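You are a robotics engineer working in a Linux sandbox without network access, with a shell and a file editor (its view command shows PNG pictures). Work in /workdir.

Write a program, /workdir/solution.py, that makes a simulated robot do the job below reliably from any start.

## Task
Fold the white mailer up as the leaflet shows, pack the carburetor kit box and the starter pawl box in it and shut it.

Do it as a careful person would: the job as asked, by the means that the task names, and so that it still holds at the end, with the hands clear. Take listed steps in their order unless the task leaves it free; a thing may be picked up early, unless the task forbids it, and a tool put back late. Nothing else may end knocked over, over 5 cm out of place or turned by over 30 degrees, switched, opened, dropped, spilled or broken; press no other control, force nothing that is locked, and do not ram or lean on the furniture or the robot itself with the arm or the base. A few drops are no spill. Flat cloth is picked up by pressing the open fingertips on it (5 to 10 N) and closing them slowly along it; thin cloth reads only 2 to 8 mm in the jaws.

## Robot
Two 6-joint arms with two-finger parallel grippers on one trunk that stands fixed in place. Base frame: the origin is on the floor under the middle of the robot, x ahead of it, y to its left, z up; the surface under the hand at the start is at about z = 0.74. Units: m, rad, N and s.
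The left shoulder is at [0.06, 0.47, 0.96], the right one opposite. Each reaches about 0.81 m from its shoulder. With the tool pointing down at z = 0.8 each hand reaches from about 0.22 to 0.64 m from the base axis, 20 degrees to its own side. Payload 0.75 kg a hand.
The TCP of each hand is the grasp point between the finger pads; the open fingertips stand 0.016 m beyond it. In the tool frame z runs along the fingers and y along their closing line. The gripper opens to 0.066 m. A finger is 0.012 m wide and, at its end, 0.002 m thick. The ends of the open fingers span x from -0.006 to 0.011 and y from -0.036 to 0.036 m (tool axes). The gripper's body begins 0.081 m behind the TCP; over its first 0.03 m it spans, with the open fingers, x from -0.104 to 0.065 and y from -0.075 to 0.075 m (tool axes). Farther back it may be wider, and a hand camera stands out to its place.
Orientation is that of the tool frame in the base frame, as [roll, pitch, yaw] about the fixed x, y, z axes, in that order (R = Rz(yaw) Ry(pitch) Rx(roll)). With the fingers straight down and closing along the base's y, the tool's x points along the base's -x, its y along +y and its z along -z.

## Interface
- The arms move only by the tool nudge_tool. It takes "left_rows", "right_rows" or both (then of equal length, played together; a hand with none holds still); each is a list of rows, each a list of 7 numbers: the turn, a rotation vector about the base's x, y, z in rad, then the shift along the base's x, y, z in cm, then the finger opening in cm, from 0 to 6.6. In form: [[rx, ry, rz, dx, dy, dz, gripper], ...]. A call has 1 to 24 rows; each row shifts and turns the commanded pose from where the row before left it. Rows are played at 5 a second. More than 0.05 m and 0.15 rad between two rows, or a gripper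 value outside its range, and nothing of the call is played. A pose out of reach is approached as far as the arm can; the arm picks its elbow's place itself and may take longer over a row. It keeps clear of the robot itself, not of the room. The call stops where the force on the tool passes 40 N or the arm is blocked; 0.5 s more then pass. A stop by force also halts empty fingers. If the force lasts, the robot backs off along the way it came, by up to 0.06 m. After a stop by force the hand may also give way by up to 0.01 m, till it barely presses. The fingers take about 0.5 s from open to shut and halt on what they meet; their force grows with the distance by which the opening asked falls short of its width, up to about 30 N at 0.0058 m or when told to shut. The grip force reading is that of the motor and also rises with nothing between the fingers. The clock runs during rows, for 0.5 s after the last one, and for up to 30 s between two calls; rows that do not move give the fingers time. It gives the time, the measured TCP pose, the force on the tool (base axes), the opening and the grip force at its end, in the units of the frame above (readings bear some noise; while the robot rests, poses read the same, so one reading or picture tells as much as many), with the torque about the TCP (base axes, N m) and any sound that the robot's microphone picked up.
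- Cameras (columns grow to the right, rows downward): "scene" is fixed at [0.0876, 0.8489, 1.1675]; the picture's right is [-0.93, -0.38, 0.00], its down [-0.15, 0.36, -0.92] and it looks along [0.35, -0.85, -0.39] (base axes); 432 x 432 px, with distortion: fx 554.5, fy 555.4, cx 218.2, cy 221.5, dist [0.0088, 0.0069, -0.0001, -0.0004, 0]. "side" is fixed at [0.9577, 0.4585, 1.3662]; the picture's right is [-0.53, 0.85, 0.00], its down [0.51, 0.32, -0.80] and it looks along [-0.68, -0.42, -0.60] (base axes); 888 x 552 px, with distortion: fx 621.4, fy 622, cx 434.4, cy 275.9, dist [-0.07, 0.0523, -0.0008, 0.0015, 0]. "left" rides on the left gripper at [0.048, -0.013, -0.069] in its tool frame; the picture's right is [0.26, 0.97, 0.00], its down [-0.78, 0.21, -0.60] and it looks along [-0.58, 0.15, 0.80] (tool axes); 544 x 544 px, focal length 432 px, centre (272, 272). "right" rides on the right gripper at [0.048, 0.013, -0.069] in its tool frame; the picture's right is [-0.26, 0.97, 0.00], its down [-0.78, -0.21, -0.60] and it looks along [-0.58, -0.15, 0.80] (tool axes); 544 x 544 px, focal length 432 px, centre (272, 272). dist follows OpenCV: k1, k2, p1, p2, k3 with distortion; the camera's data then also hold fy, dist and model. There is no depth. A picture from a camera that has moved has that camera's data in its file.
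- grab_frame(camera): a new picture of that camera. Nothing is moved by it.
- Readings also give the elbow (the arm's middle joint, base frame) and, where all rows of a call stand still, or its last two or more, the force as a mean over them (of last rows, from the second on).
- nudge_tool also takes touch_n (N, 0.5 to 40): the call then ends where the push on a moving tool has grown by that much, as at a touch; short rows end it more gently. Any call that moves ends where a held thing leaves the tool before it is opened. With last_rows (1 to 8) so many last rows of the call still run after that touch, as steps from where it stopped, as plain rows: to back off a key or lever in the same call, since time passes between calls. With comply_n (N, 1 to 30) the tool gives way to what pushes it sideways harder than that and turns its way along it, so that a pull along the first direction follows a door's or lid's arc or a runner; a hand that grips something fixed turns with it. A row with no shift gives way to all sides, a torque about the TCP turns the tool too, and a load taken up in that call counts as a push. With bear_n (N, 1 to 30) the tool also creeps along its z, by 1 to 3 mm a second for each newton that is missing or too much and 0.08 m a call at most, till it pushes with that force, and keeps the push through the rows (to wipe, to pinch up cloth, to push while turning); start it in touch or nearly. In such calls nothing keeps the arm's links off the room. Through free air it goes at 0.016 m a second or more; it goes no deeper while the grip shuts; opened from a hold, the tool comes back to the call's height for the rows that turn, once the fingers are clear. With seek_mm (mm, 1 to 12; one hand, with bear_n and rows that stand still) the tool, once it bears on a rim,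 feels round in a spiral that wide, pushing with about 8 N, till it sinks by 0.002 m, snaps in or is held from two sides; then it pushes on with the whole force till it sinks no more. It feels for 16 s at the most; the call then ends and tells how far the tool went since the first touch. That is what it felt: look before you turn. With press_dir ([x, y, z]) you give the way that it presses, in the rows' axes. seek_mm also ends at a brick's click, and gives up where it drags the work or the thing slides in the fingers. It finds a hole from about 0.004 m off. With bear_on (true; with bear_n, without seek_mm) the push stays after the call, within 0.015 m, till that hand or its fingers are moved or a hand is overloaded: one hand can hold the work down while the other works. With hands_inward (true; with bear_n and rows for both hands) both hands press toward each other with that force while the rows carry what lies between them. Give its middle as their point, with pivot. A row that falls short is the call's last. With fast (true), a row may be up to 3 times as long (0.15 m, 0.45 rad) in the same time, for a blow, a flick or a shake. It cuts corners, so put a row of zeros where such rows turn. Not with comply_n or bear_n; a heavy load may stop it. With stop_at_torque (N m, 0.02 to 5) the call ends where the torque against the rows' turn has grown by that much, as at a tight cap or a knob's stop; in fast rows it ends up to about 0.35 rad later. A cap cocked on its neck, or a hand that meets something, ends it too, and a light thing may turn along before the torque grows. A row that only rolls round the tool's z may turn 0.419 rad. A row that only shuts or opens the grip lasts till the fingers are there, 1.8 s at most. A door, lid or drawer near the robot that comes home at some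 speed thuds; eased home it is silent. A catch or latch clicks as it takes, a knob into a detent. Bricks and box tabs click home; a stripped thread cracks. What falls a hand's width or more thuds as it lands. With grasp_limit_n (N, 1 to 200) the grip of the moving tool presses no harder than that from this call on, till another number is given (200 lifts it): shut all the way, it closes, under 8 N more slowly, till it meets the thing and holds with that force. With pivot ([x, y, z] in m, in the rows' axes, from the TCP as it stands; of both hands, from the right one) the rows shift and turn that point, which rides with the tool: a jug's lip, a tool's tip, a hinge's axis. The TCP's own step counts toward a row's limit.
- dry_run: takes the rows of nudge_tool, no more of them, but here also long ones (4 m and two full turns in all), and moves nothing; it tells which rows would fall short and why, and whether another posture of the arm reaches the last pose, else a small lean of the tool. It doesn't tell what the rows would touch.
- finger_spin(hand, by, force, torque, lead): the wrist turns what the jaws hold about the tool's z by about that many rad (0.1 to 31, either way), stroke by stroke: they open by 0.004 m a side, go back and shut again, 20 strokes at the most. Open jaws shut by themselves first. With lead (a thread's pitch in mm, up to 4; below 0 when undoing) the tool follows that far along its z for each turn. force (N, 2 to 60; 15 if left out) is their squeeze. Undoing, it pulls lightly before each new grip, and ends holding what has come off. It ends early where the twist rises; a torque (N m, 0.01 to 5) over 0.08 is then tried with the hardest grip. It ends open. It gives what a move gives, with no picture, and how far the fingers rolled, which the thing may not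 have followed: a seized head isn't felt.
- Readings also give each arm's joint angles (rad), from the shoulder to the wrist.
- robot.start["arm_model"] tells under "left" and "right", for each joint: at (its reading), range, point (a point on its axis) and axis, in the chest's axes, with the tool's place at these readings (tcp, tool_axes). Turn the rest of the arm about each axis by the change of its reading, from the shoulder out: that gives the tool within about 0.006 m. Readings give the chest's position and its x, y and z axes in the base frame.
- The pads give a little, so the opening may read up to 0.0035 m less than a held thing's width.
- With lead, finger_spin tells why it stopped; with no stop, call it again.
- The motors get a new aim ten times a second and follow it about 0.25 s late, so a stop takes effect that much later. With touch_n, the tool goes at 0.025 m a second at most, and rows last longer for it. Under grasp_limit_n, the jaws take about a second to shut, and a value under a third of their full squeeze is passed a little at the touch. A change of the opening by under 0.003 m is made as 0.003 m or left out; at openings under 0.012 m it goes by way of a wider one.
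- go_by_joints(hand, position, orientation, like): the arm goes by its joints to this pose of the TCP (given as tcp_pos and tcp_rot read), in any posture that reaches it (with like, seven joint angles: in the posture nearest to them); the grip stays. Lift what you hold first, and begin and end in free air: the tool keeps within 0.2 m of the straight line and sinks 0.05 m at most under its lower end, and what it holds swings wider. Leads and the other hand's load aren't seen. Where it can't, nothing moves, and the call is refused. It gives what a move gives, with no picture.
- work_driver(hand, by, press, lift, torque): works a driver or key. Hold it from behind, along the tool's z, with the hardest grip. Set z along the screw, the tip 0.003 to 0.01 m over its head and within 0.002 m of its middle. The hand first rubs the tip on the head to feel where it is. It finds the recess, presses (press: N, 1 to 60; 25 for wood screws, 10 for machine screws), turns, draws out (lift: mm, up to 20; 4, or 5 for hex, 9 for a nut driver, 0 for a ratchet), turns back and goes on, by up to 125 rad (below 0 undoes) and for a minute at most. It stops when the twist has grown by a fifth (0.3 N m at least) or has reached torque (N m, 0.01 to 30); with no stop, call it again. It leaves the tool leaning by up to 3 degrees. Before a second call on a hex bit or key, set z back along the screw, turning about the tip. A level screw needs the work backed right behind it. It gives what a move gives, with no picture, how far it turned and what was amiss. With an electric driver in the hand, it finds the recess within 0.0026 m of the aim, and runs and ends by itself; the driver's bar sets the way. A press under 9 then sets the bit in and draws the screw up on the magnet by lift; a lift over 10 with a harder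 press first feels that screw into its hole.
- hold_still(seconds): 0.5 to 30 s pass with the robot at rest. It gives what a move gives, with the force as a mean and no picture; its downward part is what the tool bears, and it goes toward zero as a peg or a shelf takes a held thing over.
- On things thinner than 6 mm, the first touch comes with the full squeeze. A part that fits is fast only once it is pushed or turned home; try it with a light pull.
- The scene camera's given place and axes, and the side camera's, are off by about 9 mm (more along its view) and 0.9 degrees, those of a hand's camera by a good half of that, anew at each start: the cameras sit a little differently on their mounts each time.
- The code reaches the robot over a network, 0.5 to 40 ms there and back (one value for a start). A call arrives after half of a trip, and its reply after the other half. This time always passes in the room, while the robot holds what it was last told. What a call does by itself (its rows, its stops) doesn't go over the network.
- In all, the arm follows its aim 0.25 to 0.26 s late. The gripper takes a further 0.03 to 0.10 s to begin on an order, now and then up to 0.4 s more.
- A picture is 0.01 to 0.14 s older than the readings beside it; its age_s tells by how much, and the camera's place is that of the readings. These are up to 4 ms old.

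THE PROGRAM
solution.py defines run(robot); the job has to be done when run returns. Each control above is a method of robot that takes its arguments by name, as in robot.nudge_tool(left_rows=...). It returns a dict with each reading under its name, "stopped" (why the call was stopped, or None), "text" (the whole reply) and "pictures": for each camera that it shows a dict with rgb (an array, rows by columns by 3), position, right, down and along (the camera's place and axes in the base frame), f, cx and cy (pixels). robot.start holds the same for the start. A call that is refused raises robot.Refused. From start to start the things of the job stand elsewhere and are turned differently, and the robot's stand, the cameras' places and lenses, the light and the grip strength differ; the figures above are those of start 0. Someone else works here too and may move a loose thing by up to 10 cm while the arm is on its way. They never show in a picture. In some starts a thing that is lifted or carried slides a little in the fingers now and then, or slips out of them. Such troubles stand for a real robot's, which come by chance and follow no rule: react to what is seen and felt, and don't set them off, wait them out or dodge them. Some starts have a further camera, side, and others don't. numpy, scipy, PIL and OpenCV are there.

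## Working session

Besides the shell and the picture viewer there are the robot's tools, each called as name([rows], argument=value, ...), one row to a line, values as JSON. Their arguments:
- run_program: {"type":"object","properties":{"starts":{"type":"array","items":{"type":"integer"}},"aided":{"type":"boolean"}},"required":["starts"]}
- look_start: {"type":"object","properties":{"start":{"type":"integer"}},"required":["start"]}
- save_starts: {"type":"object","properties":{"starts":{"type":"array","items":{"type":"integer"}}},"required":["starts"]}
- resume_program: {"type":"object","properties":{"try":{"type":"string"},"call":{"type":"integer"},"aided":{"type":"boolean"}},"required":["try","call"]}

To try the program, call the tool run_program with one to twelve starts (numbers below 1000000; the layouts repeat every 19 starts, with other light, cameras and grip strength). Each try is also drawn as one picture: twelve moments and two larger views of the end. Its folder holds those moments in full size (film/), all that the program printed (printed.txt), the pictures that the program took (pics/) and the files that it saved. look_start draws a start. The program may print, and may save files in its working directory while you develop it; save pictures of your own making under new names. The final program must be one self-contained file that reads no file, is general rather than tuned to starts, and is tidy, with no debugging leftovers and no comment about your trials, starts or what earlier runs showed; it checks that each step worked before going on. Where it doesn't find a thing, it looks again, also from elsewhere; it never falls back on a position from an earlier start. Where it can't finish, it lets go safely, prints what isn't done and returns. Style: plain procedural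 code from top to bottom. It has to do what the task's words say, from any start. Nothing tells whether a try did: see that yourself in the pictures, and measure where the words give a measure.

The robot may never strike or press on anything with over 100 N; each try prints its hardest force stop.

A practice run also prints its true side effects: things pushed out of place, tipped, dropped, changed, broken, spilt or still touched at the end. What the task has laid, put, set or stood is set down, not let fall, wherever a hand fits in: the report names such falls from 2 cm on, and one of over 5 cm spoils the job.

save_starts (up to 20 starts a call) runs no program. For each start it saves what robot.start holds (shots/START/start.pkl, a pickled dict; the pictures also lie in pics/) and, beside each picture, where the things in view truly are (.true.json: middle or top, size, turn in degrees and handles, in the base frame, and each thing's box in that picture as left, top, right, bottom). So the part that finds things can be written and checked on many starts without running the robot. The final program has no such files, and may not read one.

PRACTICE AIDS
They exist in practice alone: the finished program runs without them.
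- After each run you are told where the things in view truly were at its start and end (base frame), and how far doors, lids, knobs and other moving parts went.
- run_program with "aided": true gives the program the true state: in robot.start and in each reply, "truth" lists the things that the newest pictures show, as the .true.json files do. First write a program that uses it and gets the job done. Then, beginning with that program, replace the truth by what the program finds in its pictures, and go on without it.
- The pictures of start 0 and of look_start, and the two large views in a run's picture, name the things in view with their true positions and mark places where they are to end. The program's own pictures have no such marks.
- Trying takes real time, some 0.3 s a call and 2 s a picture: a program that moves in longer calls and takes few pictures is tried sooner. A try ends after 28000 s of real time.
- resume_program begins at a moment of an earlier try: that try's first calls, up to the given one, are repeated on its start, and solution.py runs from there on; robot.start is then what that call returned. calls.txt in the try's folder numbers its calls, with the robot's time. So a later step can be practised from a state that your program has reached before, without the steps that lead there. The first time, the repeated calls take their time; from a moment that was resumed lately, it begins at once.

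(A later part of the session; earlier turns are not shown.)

View /workdir/pics/all_scene.png

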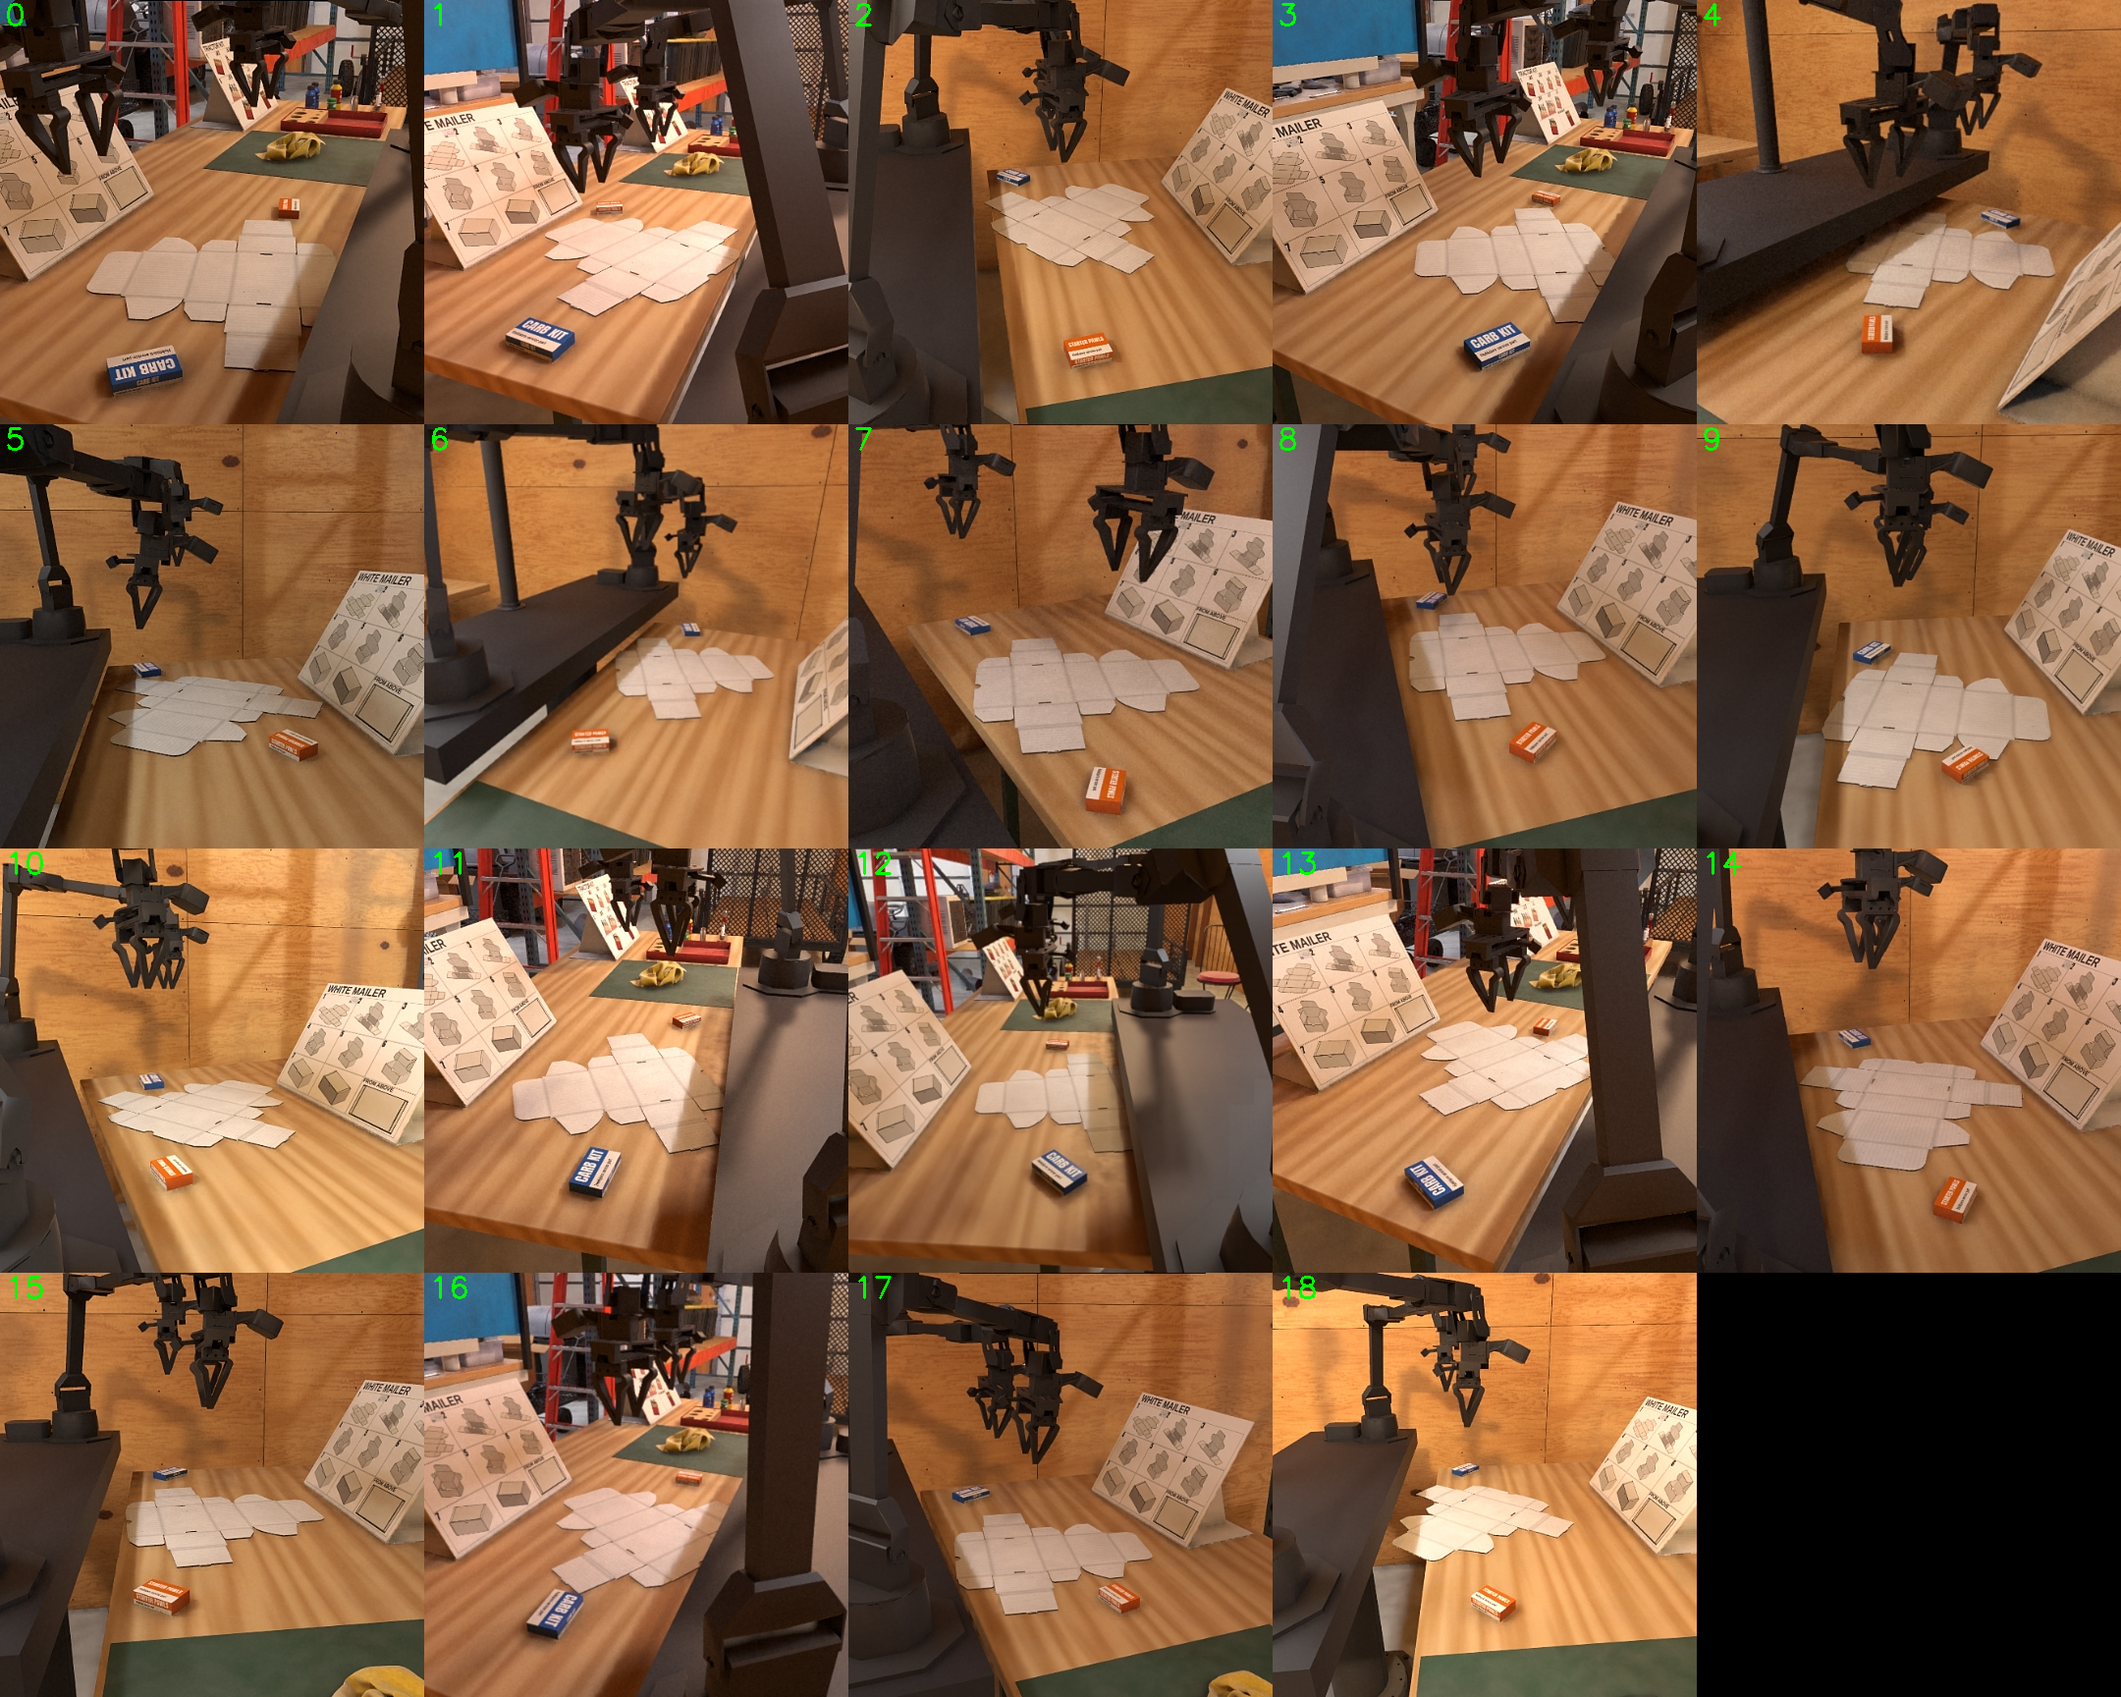

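View /workdir/pics/all_side.png

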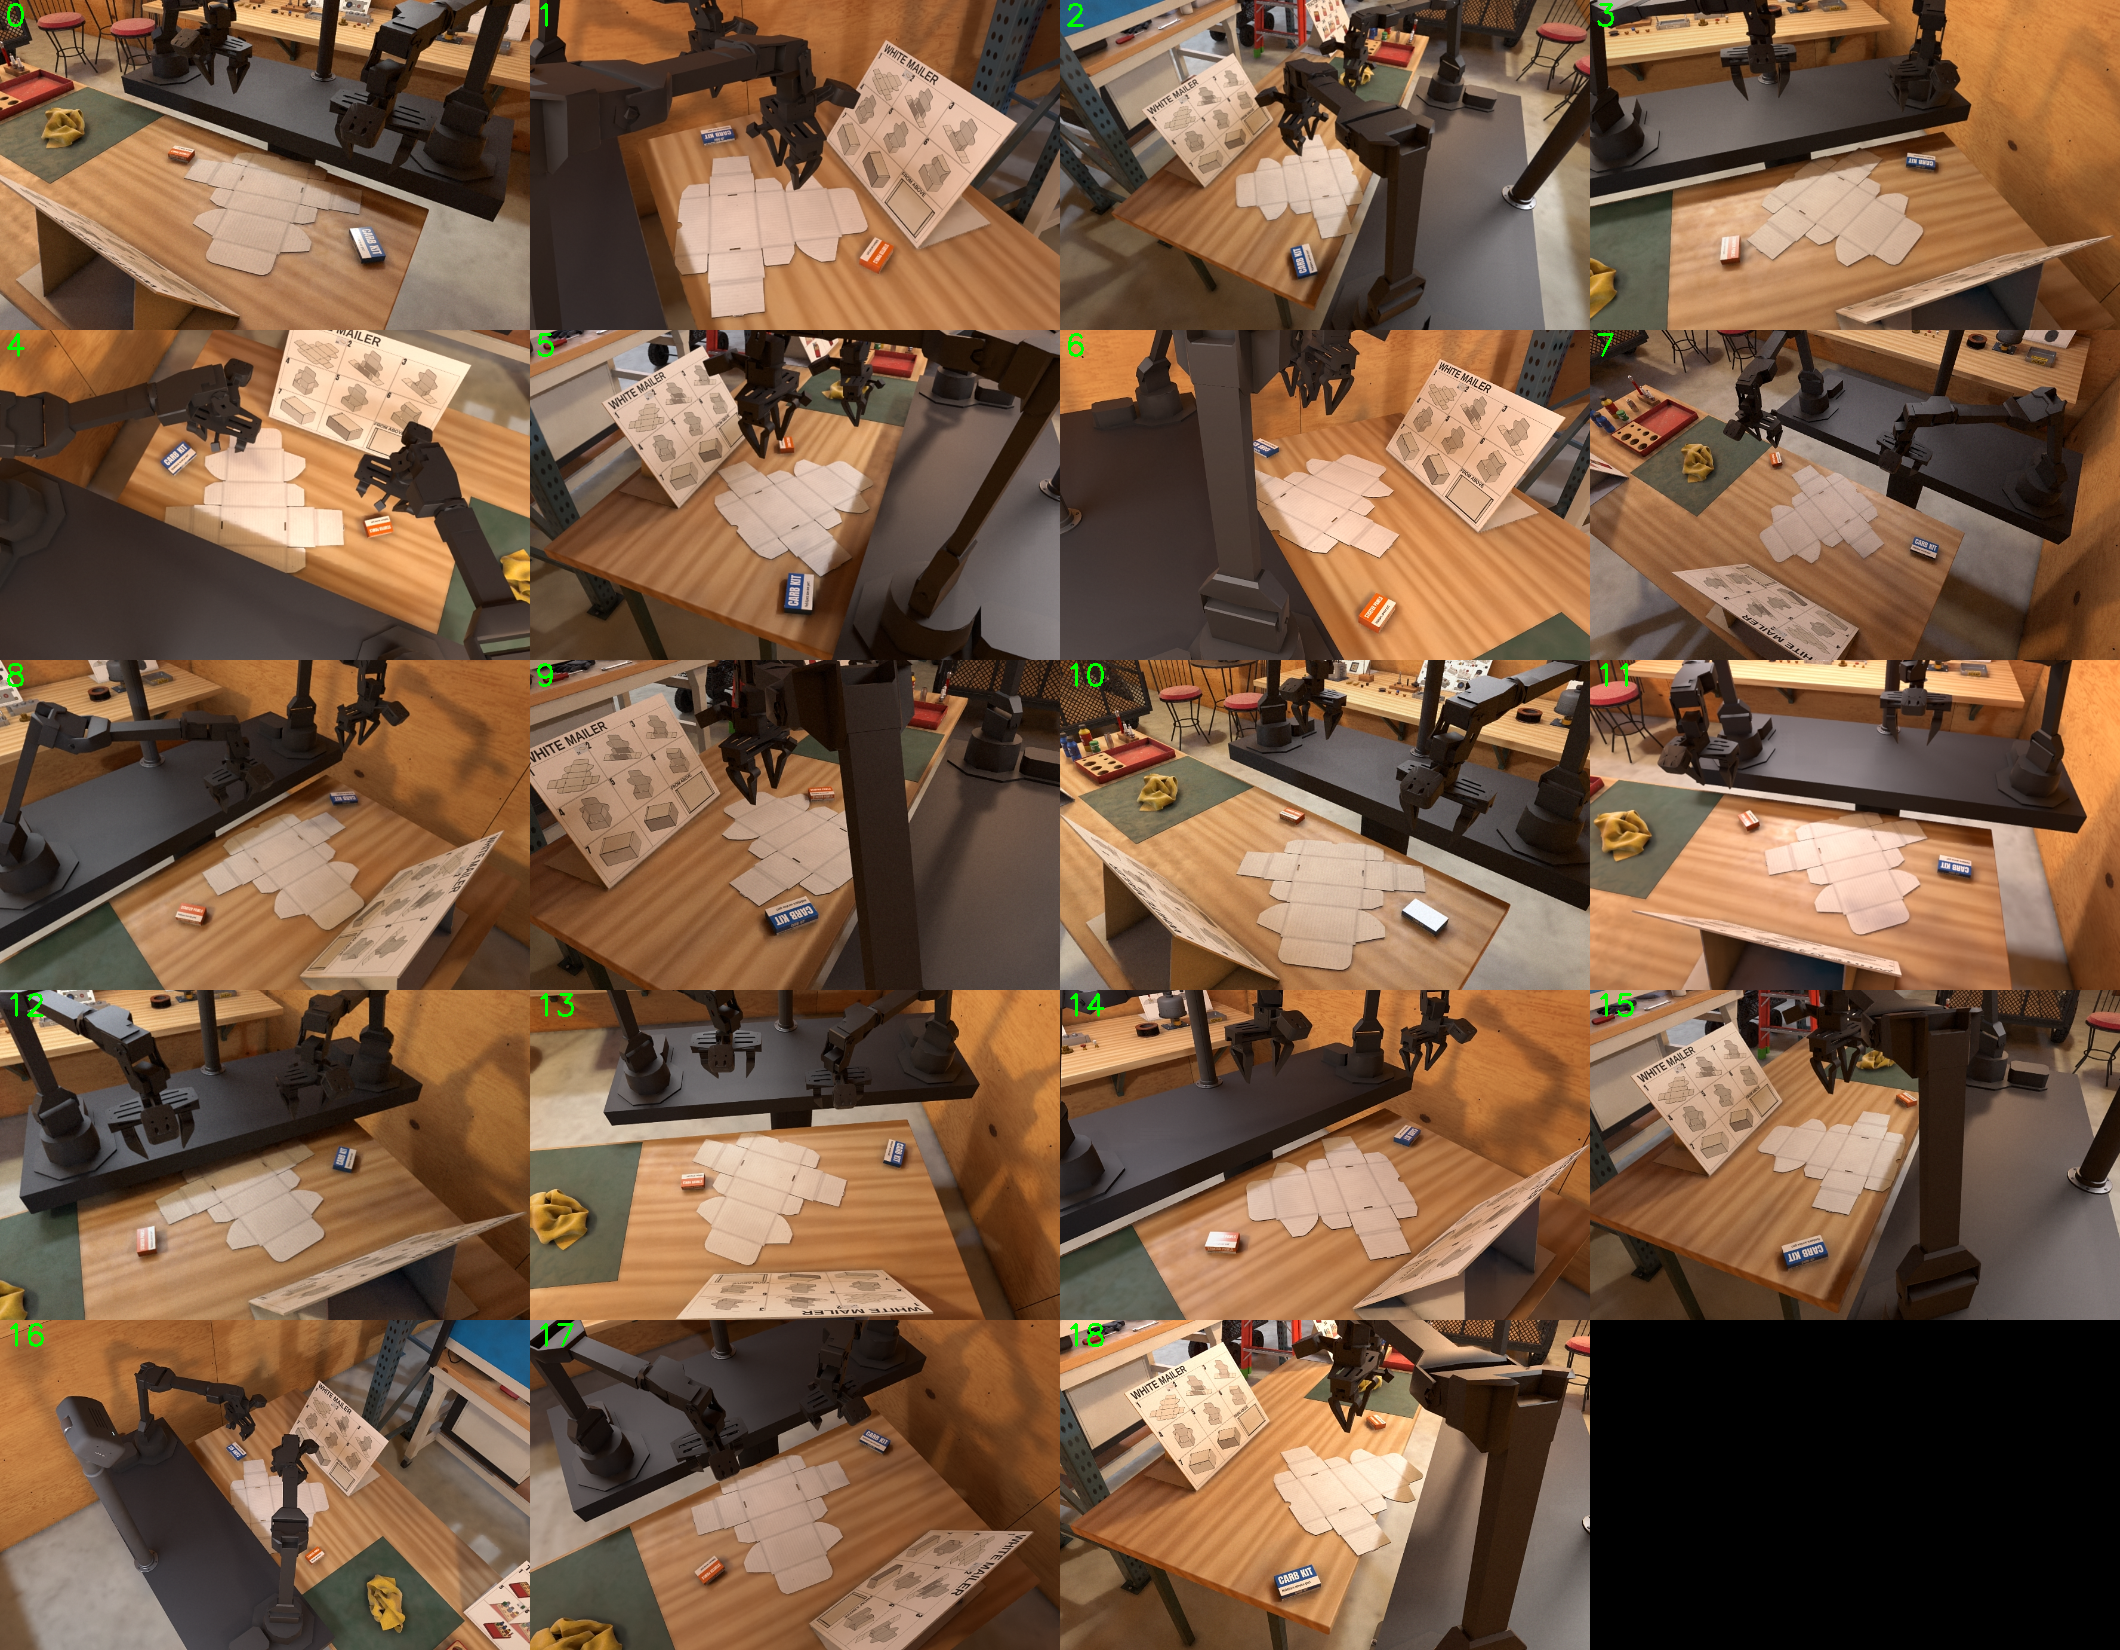

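```bash
cd /workdir; cat > solution.py <<'EOF'
import numpy as np, os, pickle, sys
from scipy.spatial.transform import Rotation as Ro

def look_pose(hand, eye, target, up):
    s = 1 if hand=='left' else -1
    right=np.array([0.26*s,0.97,0]); down=np.array([-0.78,0.21*s,-0.6]); along=np.array([-0.58,0.15*s,0.8])
    C=Ro.from_matrix(np.c_[right,down,along]).as_matrix()
    a=np.array(target,float)-eye; a/=np.linalg.norm(a)
    r=np.cross(a,up); r/=np.linalg.norm(r); d=np.cross(a,r)
    R=np.c_[r,d,a]@C.T
    return np.array(eye)-R@np.array([0.048,-0.013*s,-0.069]), R

def run(robot):
    print(os.getcwd(), os.listdir('.'), os.path.exists('/workdir/shots'), sys.version)
    print([a for a in dir(robot) if not a.startswith('_')])
    st=robot.start
    print(st.get('truth'))
    cur={h:(np.array(st[h+'_tcp_pos']),Ro.from_euler('xyz',st[h+'_tcp_rot']).as_matrix()) for h in('left','right')}
    def go(h,p,R,g=6.6):
        p0,R0=cur[h]
        rv=Ro.from_matrix(R@R0.T).as_rotvec(); d=p-p0
        n=int(max(np.linalg.norm(rv)/0.12,np.linalg.norm(d)/0.03))+1
        r=robot.nudge_tool(**{h+'_rows':[[*(rv/n),*(d*100/n),g]]*n})
        cur[h]=(p,R)
        print(r['text']); print(list(r), list(r['pictures']), p, Ro.from_matrix(R).as_euler('xyz'))
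        return r
    p,R=look_pose('right',[0.47,0.0,1.02],[0.75,0.05,0.88],[0,0,-1])
    go('right',p,R)
    r=robot.grab_frame(camera='right'); print(r['text'], list(r))
    p,R=look_pose('right',[0.52,0.03,1.02],[0.75,0.1,0.9],[0,0,-1])
    go('right',p,R)
    r=robot.grab_frame(camera='right')
    p,R=look_pose('right',[0.36,0.06,1.12],[0.37,0.09,0.74],[-1,0,0])
    go('right',p,R)
    r=robot.grab_frame(camera='right')
    go('right',p,R,0)
    r=robot.grab_frame(camera='right')
EOF
```

```text
(no output)
```

run_program(starts=[0], aided=true)

```text
start 0: the program ran to its end; ended at 4 s after 8 calls; force stops 0; side effects: none; picture: runs/002_start0/film.png
truly, at the start (base frame, m): white mailer middle [0.302, 0.092, 0.741], turned -75.0 degrees; carburetor kit box middle [0.374, 0.375, 0.749], turned 40.0 degrees; white mailer inside top [0.306, 0.093, 0.743], turned -75.0 degrees; starter pawl box middle [0.335, -0.19, 0.75], turned -77.0 degrees; white mailer right outer wall middle [0.335, -0.026, 0.741], turned to -0.0 degrees (shut 90.0, open 0.0); white mailer right wall top middle [0.345, -0.063, 0.741], turned to -0.0 degrees (shut 90.0, open 0.0); white mailer right back ear middle [0.412, 0.011, 0.741], turned to 0.0 degrees (shut 90.0, open 0.0); white mailer right inner wall middle [0.354, -0.099, 0.741], turned to -0.0 degrees (shut 90.0, open 0.0); white mailer right front ear middle [0.249, -0.034, 0.741], turned to -0.0 degrees (shut 90.0, open 0.0); white mailer left lid wing middle [0.439, 0.236, 0.741], turned to 0.0 degrees (shut 90.0, open 0.0); white mailer back wall middle [0.386, 0.115, 0.741], turned to -0.0 degrees (shut 90.0, open 0.0); white mailer right lid wing middle [0.493, 0.038, 0.741], turned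 to 0.0 degrees (shut 90.0, open 0.0); white mailer front wall middle [0.22, 0.07, 0.741], turned to 0.0 degrees (shut 90.0, open 0.0); white mailer left back ear middle [0.356, 0.218, 0.741], turned to 0.0 degrees (shut 90.0, open 0.0); white mailer lid middle [0.467, 0.137, 0.741], turned to -0.0 degrees (shut 90.0, open 0.0); white mailer left inner wall middle [0.251, 0.283, 0.741], turned to -0.0 degrees (shut 90.0, open 0.0)
truly, at the end (base frame, m): white mailer middle [0.302, 0.092, 0.741], turned -75.0 degrees; carburetor kit box middle [0.374, 0.375, 0.749], turned 40.0 degrees; white mailer inside top [0.306, 0.093, 0.743], turned -75.0 degrees; starter pawl box middle [0.335, -0.19, 0.75], turned -77.0 degrees; white mailer right outer wall middle [0.335, -0.026, 0.741], turned to -0.0 degrees (shut 90.0, open 0.0); white mailer right wall top middle [0.345, -0.063, 0.741], turned to -0.0 degrees (shut 90.0, open 0.0); white mailer right back ear middle [0.412, 0.011, 0.741], turned to 0.0 degrees (shut 90.0, open 0.0); white mailer right inner wall middle [0.354, -0.099, 0.741], turned to -0.0 degrees (shut 90.0, open 0.0); white mailer right front ear middle [0.249, -0.034, 0.741], turned to -0.0 degrees (shut 90.0, open 0.0); white mailer left lid wing middle [0.439, 0.236, 0.741], turned to 0.0 degrees (shut 90.0, open 0.0); white mailer back wall middle [0.386, 0.115, 0.741], turned to -0.0 degrees (shut 90.0, open 0.0); white mailer right lid wing middle [0.493, 0.038, 0.741], turned to 0.0 degrees (shut 90.0, open 0.0); white mailer left back ear middle [0.356, 0.218, 0.741], turned to 0.0 degrees (shut 90.0, open 0.0); white mailer front wall middle [0.22, 0.07, 0.741], turned to 0.0 degrees (shut 90.0, open 0.0); white mailer lid middle [0.467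, 0.137, 0.741], turned to -0.0 degrees (shut 90.0, open 0.0); white mailer left inner wall middle [0.251, 0.283, 0.741], turned to -0.0 degrees (shut 90.0, open 0.0)
truly, parts that move: white mailer right outer wall turns from 90 (shut) to 0 (open) degrees: -0 at the start, -0 to -0 on the way, -0 at the end; white mailer right wall top turns from 90 (shut) to 0 (open) degrees: -0 at the start, -0 to -0 on the way, -0 at the end; white mailer right back ear turns from 90 (shut) to 0 (open) degrees: 0 at the start, 0 to 0 on the way, 0 at the end; white mailer right inner wall turns from 90 (shut) to 0 (open) degrees: -0 at the start, -0 to -0 on the way, -0 at the end; white mailer right front ear turns from 90 (shut) to 0 (open) degrees: -0 at the start, -0 to -0 on the way, -0 at the end; white mailer left lid wing turns from 90 (shut) to 0 (open) degrees: 0 at the start, 0 to 0 on the way, 0 at the end; white mailer back wall turns from 90 (shut) to 0 (open) degrees: -0 at the start, -0 to -0 on the way, -0 at the end; white mailer right lid wing turns from 90 (shut) to 0 (open) degrees: 0 at the start, 0 to 0 on the way, 0 at the end
 -0.016, 1.0184]
right_tcp_rot: [-3.119, -0.018, -3.091]
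right_wrist_force: [-1.8, -2.6, -0.8]
right_torque: [0.03, -0.04, 0.04]
right_finger_gap: 0.066
right_grip_force: 0.0
right_joint angles: [0.991, 0.911, 0.0, 0.243, 0.0, 2.016, 0.941]
right_elbow: [0.21, -0.2411, 1.0968]
right hand out of reach, approached as far as the arm can: row 1 (row 1: the arm is stretched; short by 0.011 m and 0.052 rad)
right joints allow a turn about the tool's z of: [2.094, -4.014]
chest position: [-0.0, -0.0001, 0.9601]
chest axes: [[1.0, 0.0, 0.0], [0.0, 1.0, 0.0], [0.0, 0.0, 1.0]]
['stopped', 'text', 't', 'left_tcp_pos', 'left_tcp_rot', 'left_wrist_force', 'left_torque', 'left_finger_gap', 'left_grip_force', 'left_joint angles', 'left_elbow', 'right_tcp_pos', 'right_tcp_rot', 'right_wrist_force', 'right_torque', 'right_finger_gap', 'right_grip_force', 'right_joint angles', 'right_elbow', 'right hand out of reach, approached as far as the arm can', "right joints allow a turn about the tool's z of", 'chest position', 'chest axes', 'truth', 'pictures'] [] [0.36084375 0.06634048 1.03518794] [ 2.87518597 -0.56524004 -2.77737201]
t: 4.1
left_tcp_pos: [0.4456, 0.3536, 1.0148]
left_tcp_rot: [3.137, -0.02, 3.14]
left_wrist_force: [1.8, -1.6, 0.6]
left_mean force: [1.43, -0.57, 0.48]
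left_torque: [0.05, 0.07, 0.07]
left_finger_gap: 0.066
left_grip_force: 0.1
left_joint angles: [0.293, 0.166, 0.0, 1.51, 0.002, 1.485, 0.29]
left_elbow: [0.1641, 0.439, 1.2459]
right_tcp_pos: [0.3557, -0.0154, 1.0184]
right_tcp_rot: [-3.123, -0.021, -3.093]
right_wrist_force: [-1.0, -1.6, 0.4]
right_mean force: [-1.92, -2.77, 0.43]
right_torque: [0.05, -0.05, 0.01]
right_finger_gap: 0.0
right_grip_force: 22.3
right_joint angles: [0.991, 0.923, 0.0, 0.218, 0.007, 2.028, 0.946]
right_elbow: [0.2108, -0.24, 1.0932]
right joints allow a turn about the tool's z of: [2.094, -4.014]
chest position: [-0.0, -0.0001, 0.9601]
chest axes: [[1.0, 0.0, 0.0], [0.0, 1.0, 0.0], [0.0, 0.0, 1.0]]
['stopped', 'text', 't', 'left_tcp_pos', 'left_tcp_rot', 'left_wrist_force', 'left_mean force', 'left_torque', 'left_finger_gap', 'left_grip_force', 'left_joint angles', 'left_elbow', 'right_tcp_pos', 'right_tcp_rot', 'right_wrist_force', 'right_mean force', 'right_torque', 'right_finger_gap', 'right_grip_force', 'right_joint angles', 'right_elbow', "right joints allow a turn about the tool's z of", 'chest position', 'chest axes', 'truth', 'pictures'] [] [0.36084375 0.06634048 1.03518794] [ 2.87518597 -0.56524004 -2.77737201]
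```

```bash
cd /workdir; ls -R runs | head -60; cat runs/002_start0/calls.txt; cut -c1-400 runs/002_start0/printed.txt | grep -v '^left\|^chest' | head -50
```

```text
runs:
002_start0

runs/002_start0:
calls.txt
film
film.png
pics
printed.txt
solution.py

runs/002_start0/film:
00_0s.png
01_0s.png
02_0s.png
03_0s.png
04_0s.png
05_0s.png
06_4s.png
07_4s.png
08_4s.png
09_4s.png
10_4s.png
11_4s.png

runs/002_start0/pics:
000_left.json
000_left.png
000_right.json
000_right.png
000_scene.json
000_scene.png
000_side.json
000_side.png
002_right.json
002_right.png
004_right.json
004_right.png
006_right.json
006_right.png
008_right.json
008_right.png
1 1.3 s nudge_tool
2 1.3 s grab_frame
3 2.1 s nudge_tool
4 2.1 s grab_frame
5 2.9 s nudge_tool
6 2.9 s grab_frame
7 4.1 s nudge_tool
8 4.1 s grab_frame
/workdir/runs/002_start0 ['.link', 'solution.py', 'printed.txt', 'pics'] True 3.13.15 (main, Aug  5 2026, 12:25:43) [GCC 15.3.0]
['Refused', 'start']
[{'name': 'white mailer', 'centre': [0.302, 0.092, 0.741], 'size': [0.176, 0.103, 0.003], 'yaw': -75.0, 'tilt': 0, 'foot_top_z': [0.74, 0.743]}, {'name': 'carburetor kit box', 'centre': [0.374, 0.375, 0.749], 'size': [0.085, 0.052, 0.018], 'yaw': 40.0, 'tilt': 0, 'foot_top_z': [0.74, 0.758]}, {'name': 'white mailer inside', 'top': [0.306, 0.093, 0.743], 'size': [0.132, 0.076], 'yaw': -75.0}, {'nam
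t: 1.3
right_tcp_pos: [0.366, -0.0133, 1.0181]
right_tcp_rot: [-3.129, 0.035, -3.089]
right_wrist_force: [-0.6, 0.7, 3.0]
right_torque: [0.0, 0.08, -0.04]
right_finger_gap: 0.066
right_grip_force: 0.1
right_joint angles: [0.993, 0.885, 0.0, 0.298, -0.037, 1.948, 0.927]
right_elbow: [0.207, -0.2441, 1.1041]
right hand out of reach, approached as far as the arm can: row 1 (row 1: the arm is stretched; short by 0.01 m and 0.035 rad)
right joints allow a turn about the tool's z of: [2.094, -3.84]
['stopped', 'text', 't', 'left_tcp_pos', 'left_tcp_rot', 'left_wrist_force', 'left_torque', 'left_finger_gap', 'left_grip_force', 'left_joint angles', 'left_elbow', 'right_tcp_pos', 'right_tcp_rot', 'right_wrist_force', 'right_torque', 'right_finger_gap', 'right_grip_force', 'right_joint angles', 'right_elbow', 'right hand out of reach, approached as far as the arm can', "right joints allow a turn
taken ['stopped', 'text', 'taken', 'truth', 'pictures']
t: 2.1
right_tcp_pos: [0.3662, -0.0138, 1.0164]
right_tcp_rot: [-3.124, 0.031, -3.089]
right_wrist_force: [-3.5, -4.3, -1.0]
right_torque: [0.06, 0.0, -0.06]
right_finger_gap: 0.066
right_grip_force: 0.1
right_joint angles: [0.993, 0.902, 0.0, 0.269, -0.037, 1.967, 0.925]
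right_elbow: [0.209, -0.2418, 1.0989]
right hand out of reach, approached as far as the arm can: row 1 (row 1: the arm is stretched; short by 0.02 m and 0.035 rad)
right joints allow a turn about the tool's z of: [2.094, -3.84]
['stopped', 'text', 't', 'left_tcp_pos', 'left_tcp_rot', 'left_wrist_force', 'left_torque', 'left_finger_gap', 'left_grip_force', 'left_joint angles', 'left_elbow', 'right_tcp_pos', 'right_tcp_rot', 'right_wrist_force', 'right_torque', 'right_finger_gap', 'right_grip_force', 'right_joint angles', 'right_elbow', 'right hand out of reach, approached as far as the arm can', "right joints allow a turn
t: 2.9
right_tcp_pos: [0.3565, -0.016, 1.0184]
right_tcp_rot: [-3.119, -0.018, -3.091]
right_wrist_force: [-1.8, -2.6, -0.8]
right_torque: [0.03, -0.04, 0.04]
right_finger_gap: 0.066
right_grip_force: 0.0
right_joint angles: [0.991, 0.911, 0.0, 0.243, 0.0, 2.016, 0.941]
right_elbow: [0.21, -0.2411, 1.0968]
right hand out of reach, approached as far as the arm can: row 1 (row 1: the arm is stretched; short by 0.011 m and 0.052 rad)
right joints allow a turn about the tool's z of: [2.094, -4.014]
['stopped', 'text', 't', 'left_tcp_pos', 'left_tcp_rot', 'left_wrist_force', 'left_torque', 'left_finger_gap', 'left_grip_force', 'left_joint angles', 'left_elbow', 'right_tcp_pos', 'right_tcp_rot', 'right_wrist_force', 'right_torque', 'right_finger_gap', 'right_grip_force', 'right_joint angles', 'right_elbow', 'right hand out of reach, approached as far as the arm can', "right joints allow a turn
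t: 4.1
right_tcp_pos: [0.3557, -0.0154, 1.0184]
right_tcp_rot: [-3.123, -0.021, -3.093]
right_wrist_force: [-1.0, -1.6, 0.4]
right_mean force: [-1.92, -2.77, 0.43]
right_torque: [0.05, -0.05, 0.01]
right_finger_gap: 0.0
right_grip_force: 22.3
right_joint angles: [0.991, 0.923, 0.0, 0.218, 0.007, 2.028, 0.946]
right_elbow: [0.2108, -0.24, 1.0932]
```

```bash
mkdir -p /workdir/dev; cd /workdir; cat > dev/kin.py <<'EOF'
import numpy as np
from scipy.spatial.transform import Rotation as Ro
SIDE={'left':1,'right':-1}
def unit(v):
    v=np.asarray(v,float); return v/np.linalg.norm(v)
def rot(v): return Ro.from_rotvec(np.asarray(v,float)).as_matrix()
def rotvec(R): return Ro.from_matrix(R).as_rotvec()
L1,L2,L3=np.hypot(0.3,0.06),0.3,0.2
def wrist_dist(h,p,R):
    return np.linalg.norm(p-L3*R[:,2]-np.array([0.06,0.47*SIDE[h],0.96]))
def cam_mount(h):
    s=SIDE[h]
    C=Ro.from_matrix(np.c_[[0.26*s,0.97,0],[-0.78,0.21*s,-0.6],[-0.58,0.15*s,0.8]]).as_matrix()
    return np.array([0.048,-0.013*s,-0.069]),C
def look_pose(h, eye, target, roll=0):
    c,C=cam_mount(h)
    eye=np.array(eye,float)
    a=unit(np.array(target,float)-eye)
    out=unit(np.r_[(eye-[0.06,0.47*SIDE[h],0])[:2],0])
    r=unit(np.cross(a,-out-[0,0,1.])); d=np.cross(a,r)
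    R=rot(a*roll)@np.c_[r,d,a]@C.T
    return eye-R@c,R
EOF
cat > solution.py <<'EOF'
import numpy as np, os, pickle, sys
sys.path.insert(0,'/workdir/dev')
from kin import *
def run(robot):
    st=robot.start
    cur={h:(np.array(st[h+'_tcp_pos']),Ro.from_euler('xyz',st[h+'_tcp_rot']).as_matrix()) for h in('left','right')}
    def go(h,p,R,g=6.6):
        p0,R0=cur[h]
        rv=rotvec(R@R0.T); d=p-p0
        n=int(max(np.linalg.norm(rv)/0.12,np.linalg.norm(d)/0.03))+1
        r=robot.nudge_tool(**{h+'_rows':[[*(rv/n),*(d*100/n),g]]*n})
        cur[h]=(p,R)
        print(round(wrist_dist(h,p,R),3),np.round(r[h+'_tcp_pos']-p,4),np.round(rotvec(Ro.from_euler('xyz',r[h+'_tcp_rot']).as_matrix()@R.T),3),[v for k,v in r.items() if 'reach' in k])
        robot.grab_frame(camera=h)
        return r
    go('right',np.array([0.3,-0.35,1.0]),cur['right'][1])
    go('left',*look_pose('left',[0.44,0.2,1.02],[0.72,0.12,0.88]))
    go('left',*look_pose('left',[0.52,0.24,1.0],[0.72,0.2,0.92]))
    go('left',*look_pose('left',[0.52,0.13,1.0],[0.72,0.07,0.92]))
    go('left',*look_pose('left',[0.5,0.13,0.93],[0.68,0.07,0.83]))
    go('left',*look_pose('left',[0.5,0.24,0.93],[0.68,0.2,0.83]))
    go('left',*look_pose('left',[0.33,0.2,1.08],[0.37,0.09,0.74]))
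    go('left',*look_pose('left',[0.3,0.17,0.98],[0.3,0.09,0.74]))
    go('left',*look_pose('left',[0.43,0.2,0.98],[0.47,0.13,0.74]))
    go('left',*look_pose('left',[0.28,0.28,0.9],[0.27,0.22,0.74]))
    go('left',*cur['left'],0)
EOF
```

```text
(no output)
```

run_program(starts=[0])

```text
start 0: the program ran to its end; ended at 19 s after 22 calls; force stops 0; side effects: none; picture: runs/003_start0/film.png
truly, at the start (base frame, m): white mailer middle [0.302, 0.092, 0.741], turned -75.0 degrees; carburetor kit box middle [0.374, 0.375, 0.749], turned 40.0 degrees; white mailer inside top [0.306, 0.093, 0.743], turned -75.0 degrees; starter pawl box middle [0.335, -0.19, 0.75], turned -77.0 degrees; white mailer right outer wall middle [0.335, -0.026, 0.741], turned to -0.0 degrees (shut 90.0, open 0.0); white mailer right wall top middle [0.345, -0.063, 0.741], turned to -0.0 degrees (shut 90.0, open 0.0); white mailer right back ear middle [0.412, 0.011, 0.741], turned to 0.0 degrees (shut 90.0, open 0.0); white mailer right inner wall middle [0.354, -0.099, 0.741], turned to -0.0 degrees (shut 90.0, open 0.0); white mailer right front ear middle [0.249, -0.034, 0.741], turned to -0.0 degrees (shut 90.0, open 0.0); white mailer left lid wing middle [0.439, 0.236, 0.741], turned to 0.0 degrees (shut 90.0, open 0.0); white mailer back wall middle [0.386, 0.115, 0.741], turned to -0.0 degrees (shut 90.0, open 0.0); white mailer right lid wing middle [0.493, 0.038, 0.741], turned to 0.0 degrees (shut 90.0, open 0.0); white mailer front wall middle [0.22, 0.07, 0.741], turned to 0.0 degrees (shut 90.0, open 0.0); white mailer left back ear middle [0.356, 0.218, 0.741], turned to 0.0 degrees (shut 90.0, open 0.0); white mailer lid middle [0.467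, 0.137, 0.741], turned to -0.0 degrees (shut 90.0, open 0.0); white mailer left inner wall middle [0.251, 0.283, 0.741], turned to -0.0 degrees (shut 90.0, open 0.0)
truly, at the end (base frame, m): white mailer middle [0.302, 0.092, 0.741], turned -75.0 degrees; carburetor kit box middle [0.374, 0.375, 0.749], turned 40.0 degrees; white mailer inside top [0.306, 0.093, 0.743], turned -75.0 degrees; starter pawl box middle [0.335, -0.19, 0.75], turned -77.0 degrees; white mailer left wall top middle [0.26, 0.248, 0.741], turned to -0.0 degrees (shut 90.0, open 0.0); white mailer left inner wall middle [0.251, 0.283, 0.741], turned to -0.0 degrees (shut 90.0, open 0.0); white mailer left outer wall middle [0.27, 0.211, 0.741], turned to -0.0 degrees (shut 90.0, open 0.0); white mailer left back ear middle [0.356, 0.218, 0.741], turned to 0.0 degrees (shut 90.0, open 0.0); white mailer left front ear middle [0.193, 0.174, 0.741], turned to -0.0 degrees (shut 90.0, open 0.0); white mailer left lid wing middle [0.439, 0.236, 0.741], turned to 0.0 degrees (shut 90.0, open 0.0); white mailer back wall middle [0.386, 0.115, 0.741], turned to -0.0 degrees (shut 90.0, open 0.0); white mailer front wall middle [0.22, 0.07, 0.741], turned to 0.0 degrees (shut 90.0, open 0.0); white mailer lid middle [0.467, 0.137, 0.741], turned to -0.0 degrees (shut 90.0, open 0.0); white mailer right back ear middle [0.412, 0.011, 0.741], turned to 0.0 degrees (shut 90.0, open 0.0); white mailer right outer wall middle [0.335, -0.026, 0.741], turned to -0.0 degrees (shut 90.0, open 0.0); white mailer tuck flap middle [0.545, 0.158, 0.741], turned to -0.0 degrees (shut 90.0, open 0.0)
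truly, parts that move: white mailer right outer wall turns from 90 (shut) to 0 (open) degrees: -0 at the start, -0 to -0 on the way, -0 at the end; white mailer right wall top turns from 90 (shut) to 0 (open) degrees: -0 at the start, -0 to -0 on the way, -0 at the end; white mailer right back ear turns from 90 (shut) to 0 (open) degrees: 0 at the start, 0 to 0 on the way, 0 at the end; white mailer right inner wall turns from 90 (shut) to 0 (open) degrees: -0 at the start, -0 to -0 on the way, -0 at the end; white mailer right front ear turns from 90 (shut) to 0 (open) degrees: -0 at the start, -0 to -0 on the way, -0 at the end; white mailer left lid wing turns from 90 (shut) to 0 (open) degrees: 0 at the start, 0 to 0 on the way, 0 at the end; white mailer back wall turns from 90 (shut) to 0 (open) degrees: -0 at the start, -0 to -0 on the way, -0 at the end; white mailer right lid wing turns from 90 (shut) to 0 (open) degrees: 0 at the start, 0 to 0 on the way, 0 at the end
0.363 [-0.0003  0.0015  0.0088] [ 0.017 -0.002 -0.002] []
0.5 [-0.0025  0.0019 -0.0017] [-0.003  0.019 -0.002] []
0.525 [-0.004   0.002  -0.0039] [-0.003  0.014 -0.004] []
0.582 [-0.0003  0.0037 -0.0057] [-0.004  0.011 -0.006] []
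0.564 [0.0008 0.0052 0.0008] [-0.006 -0.    -0.01 ] []
0.504 [-0.0003  0.0032 -0.0126] [ 0.003  0.019 -0.002] []
0.524 [ 0.0002  0.0024 -0.0078] [0.01  0.021 0.014] []
0.494 [0.002  0.002  0.0068] [-0.008 -0.     0.018] []
0.563 [-0.0055  0.0031 -0.0017] [-0.013  0.009  0.001] []
0.391 [-0.0016  0.0015 -0.0013] [0.003 0.016 0.019] []
0.391 [-0.0021  0.0018 -0.0015] [0.001 0.015 0.017] []
```

```bash
cd /workdir; cat > dev/mont.py <<'EOF'
import sys,cv2,numpy as np,os
def mont(files,out,n=3,h=None):
    ims=[]
    for f in files:
        im=cv2.imread(f)
        if h: im=cv2.resize(im,(int(im.shape[1]*h/im.shape[0]),h),interpolation=cv2.INTER_AREA if h<im.shape[0] else cv2.INTER_CUBIC)
        cv2.putText(im,os.path.basename(f)[:-4],(3,14),0,0.5,(0,255,0),1)
        ims.append(im)
    H=max(i.shape[0] for i in ims);W=max(i.shape[1] for i in ims)
    ims=[cv2.copyMakeBorder(i,0,H-i.shape[0],0,W-i.shape[1],0) for i in ims]
    while len(ims)%n: ims.append(np.zeros_like(ims[0]))
    cv2.imwrite(out,np.vstack([np.hstack(ims[j:j+n]) for j in range(0,len(ims),n)]))
if __name__=='__main__':
    mont(sys.argv[3:],'/workdir/pics/m.png',int(sys.argv[1]),int(sys.argv[2]))
EOF
cd runs/003_start0/pics; ls *.png; python3 ../../../dev/mont.py 3 0 004_left.png 006_left.png 008_left.png 010_left.png 012_left.png 014_left.png 016_left.png 018_left.png 022_left.png
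```

```text
000_left.png
000_right.png
000_scene.png
000_side.png
002_right.png
005_left.png
007_left.png
009_left.png
011_left.png
014_left.png
016_left.png
018_left.png
021_left.png
023_left.png
025_left.png[ WARN:0@0.008] global loadsave.cpp:275 findDecoder imread_('004_left.png'): can't open/read file: check file path/integrity
[ WARN:0@0.009] global loadsave.cpp:275 findDecoder imread_('006_left.png'): can't open/read file: check file path/integrity
[ WARN:0@0.009] global loadsave.cpp:275 findDecoder imread_('008_left.png'): can't open/read file: check file path/integrity
[ WARN:0@0.009] global loadsave.cpp:275 findDecoder imread_('010_left.png'): can't open/read file: check file path/integrity
[ WARN:0@0.009] global loadsave.cpp:275 findDecoder imread_('012_left.png'): can't open/read file: check file path/integrity
[ WARN:0@0.037] global loadsave.cpp:275 findDecoder imread_('022_left.png'): can't open/read file: check file path/integrity
Traceback (most recent call last):
  File "/workdir/runs/003_start0/pics/../../../dev/mont.py", line 14, in <module>
    mont(sys.argv[3:],'/workdir/pics/m.png',int(sys.argv[1]),int(sys.argv[2]))
    ~~~~^^^^^^^^^^^^^^^^^^^^^^^^^^^^^^^^^^^^^^^^^^^^^^^^^^^^^^^^^^^^^^^^^^^^^^
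  File "/workdir/runs/003_start0/pics/../../../dev/mont.py", line 9, in mont
    H=max(i.shape[0] for i in ims);W=max(i.shape[1] for i in ims)
  File "/workdir/runs/003_start0/pics/../../../dev/mont.py", line 9, in <genexpr>
    H=max(i.shape[0] for i in ims);W=max(i.shape[1] for i in ims)
          ^^^^^^^
AttributeError: 'NoneType' object has no attribute 'shape'
```

View /workdir/pics/m.png

```text
The path /workdir/pics/m.png does not exist. Please provide a valid path.
```

```bash
cd /workdir/runs/003_start0/pics; python3 ../../../dev/mont.py 3 0 005_left.png 007_left.png 009_left.png 011_left.png 014_left.png 016_left.png 018_left.png 021_left.png 025_left.png; cat ../calls.txt | head -8
```

```text
1 3.0 s nudge_tool
2 3.0 s grab_frame
3 5.2 s nudge_tool
4 5.2 s grab_frame
5 6.6 s nudge_tool
6 6.6 s grab_frame
7 8.0 s nudge_tool
8 8.0 s grab_frame
```

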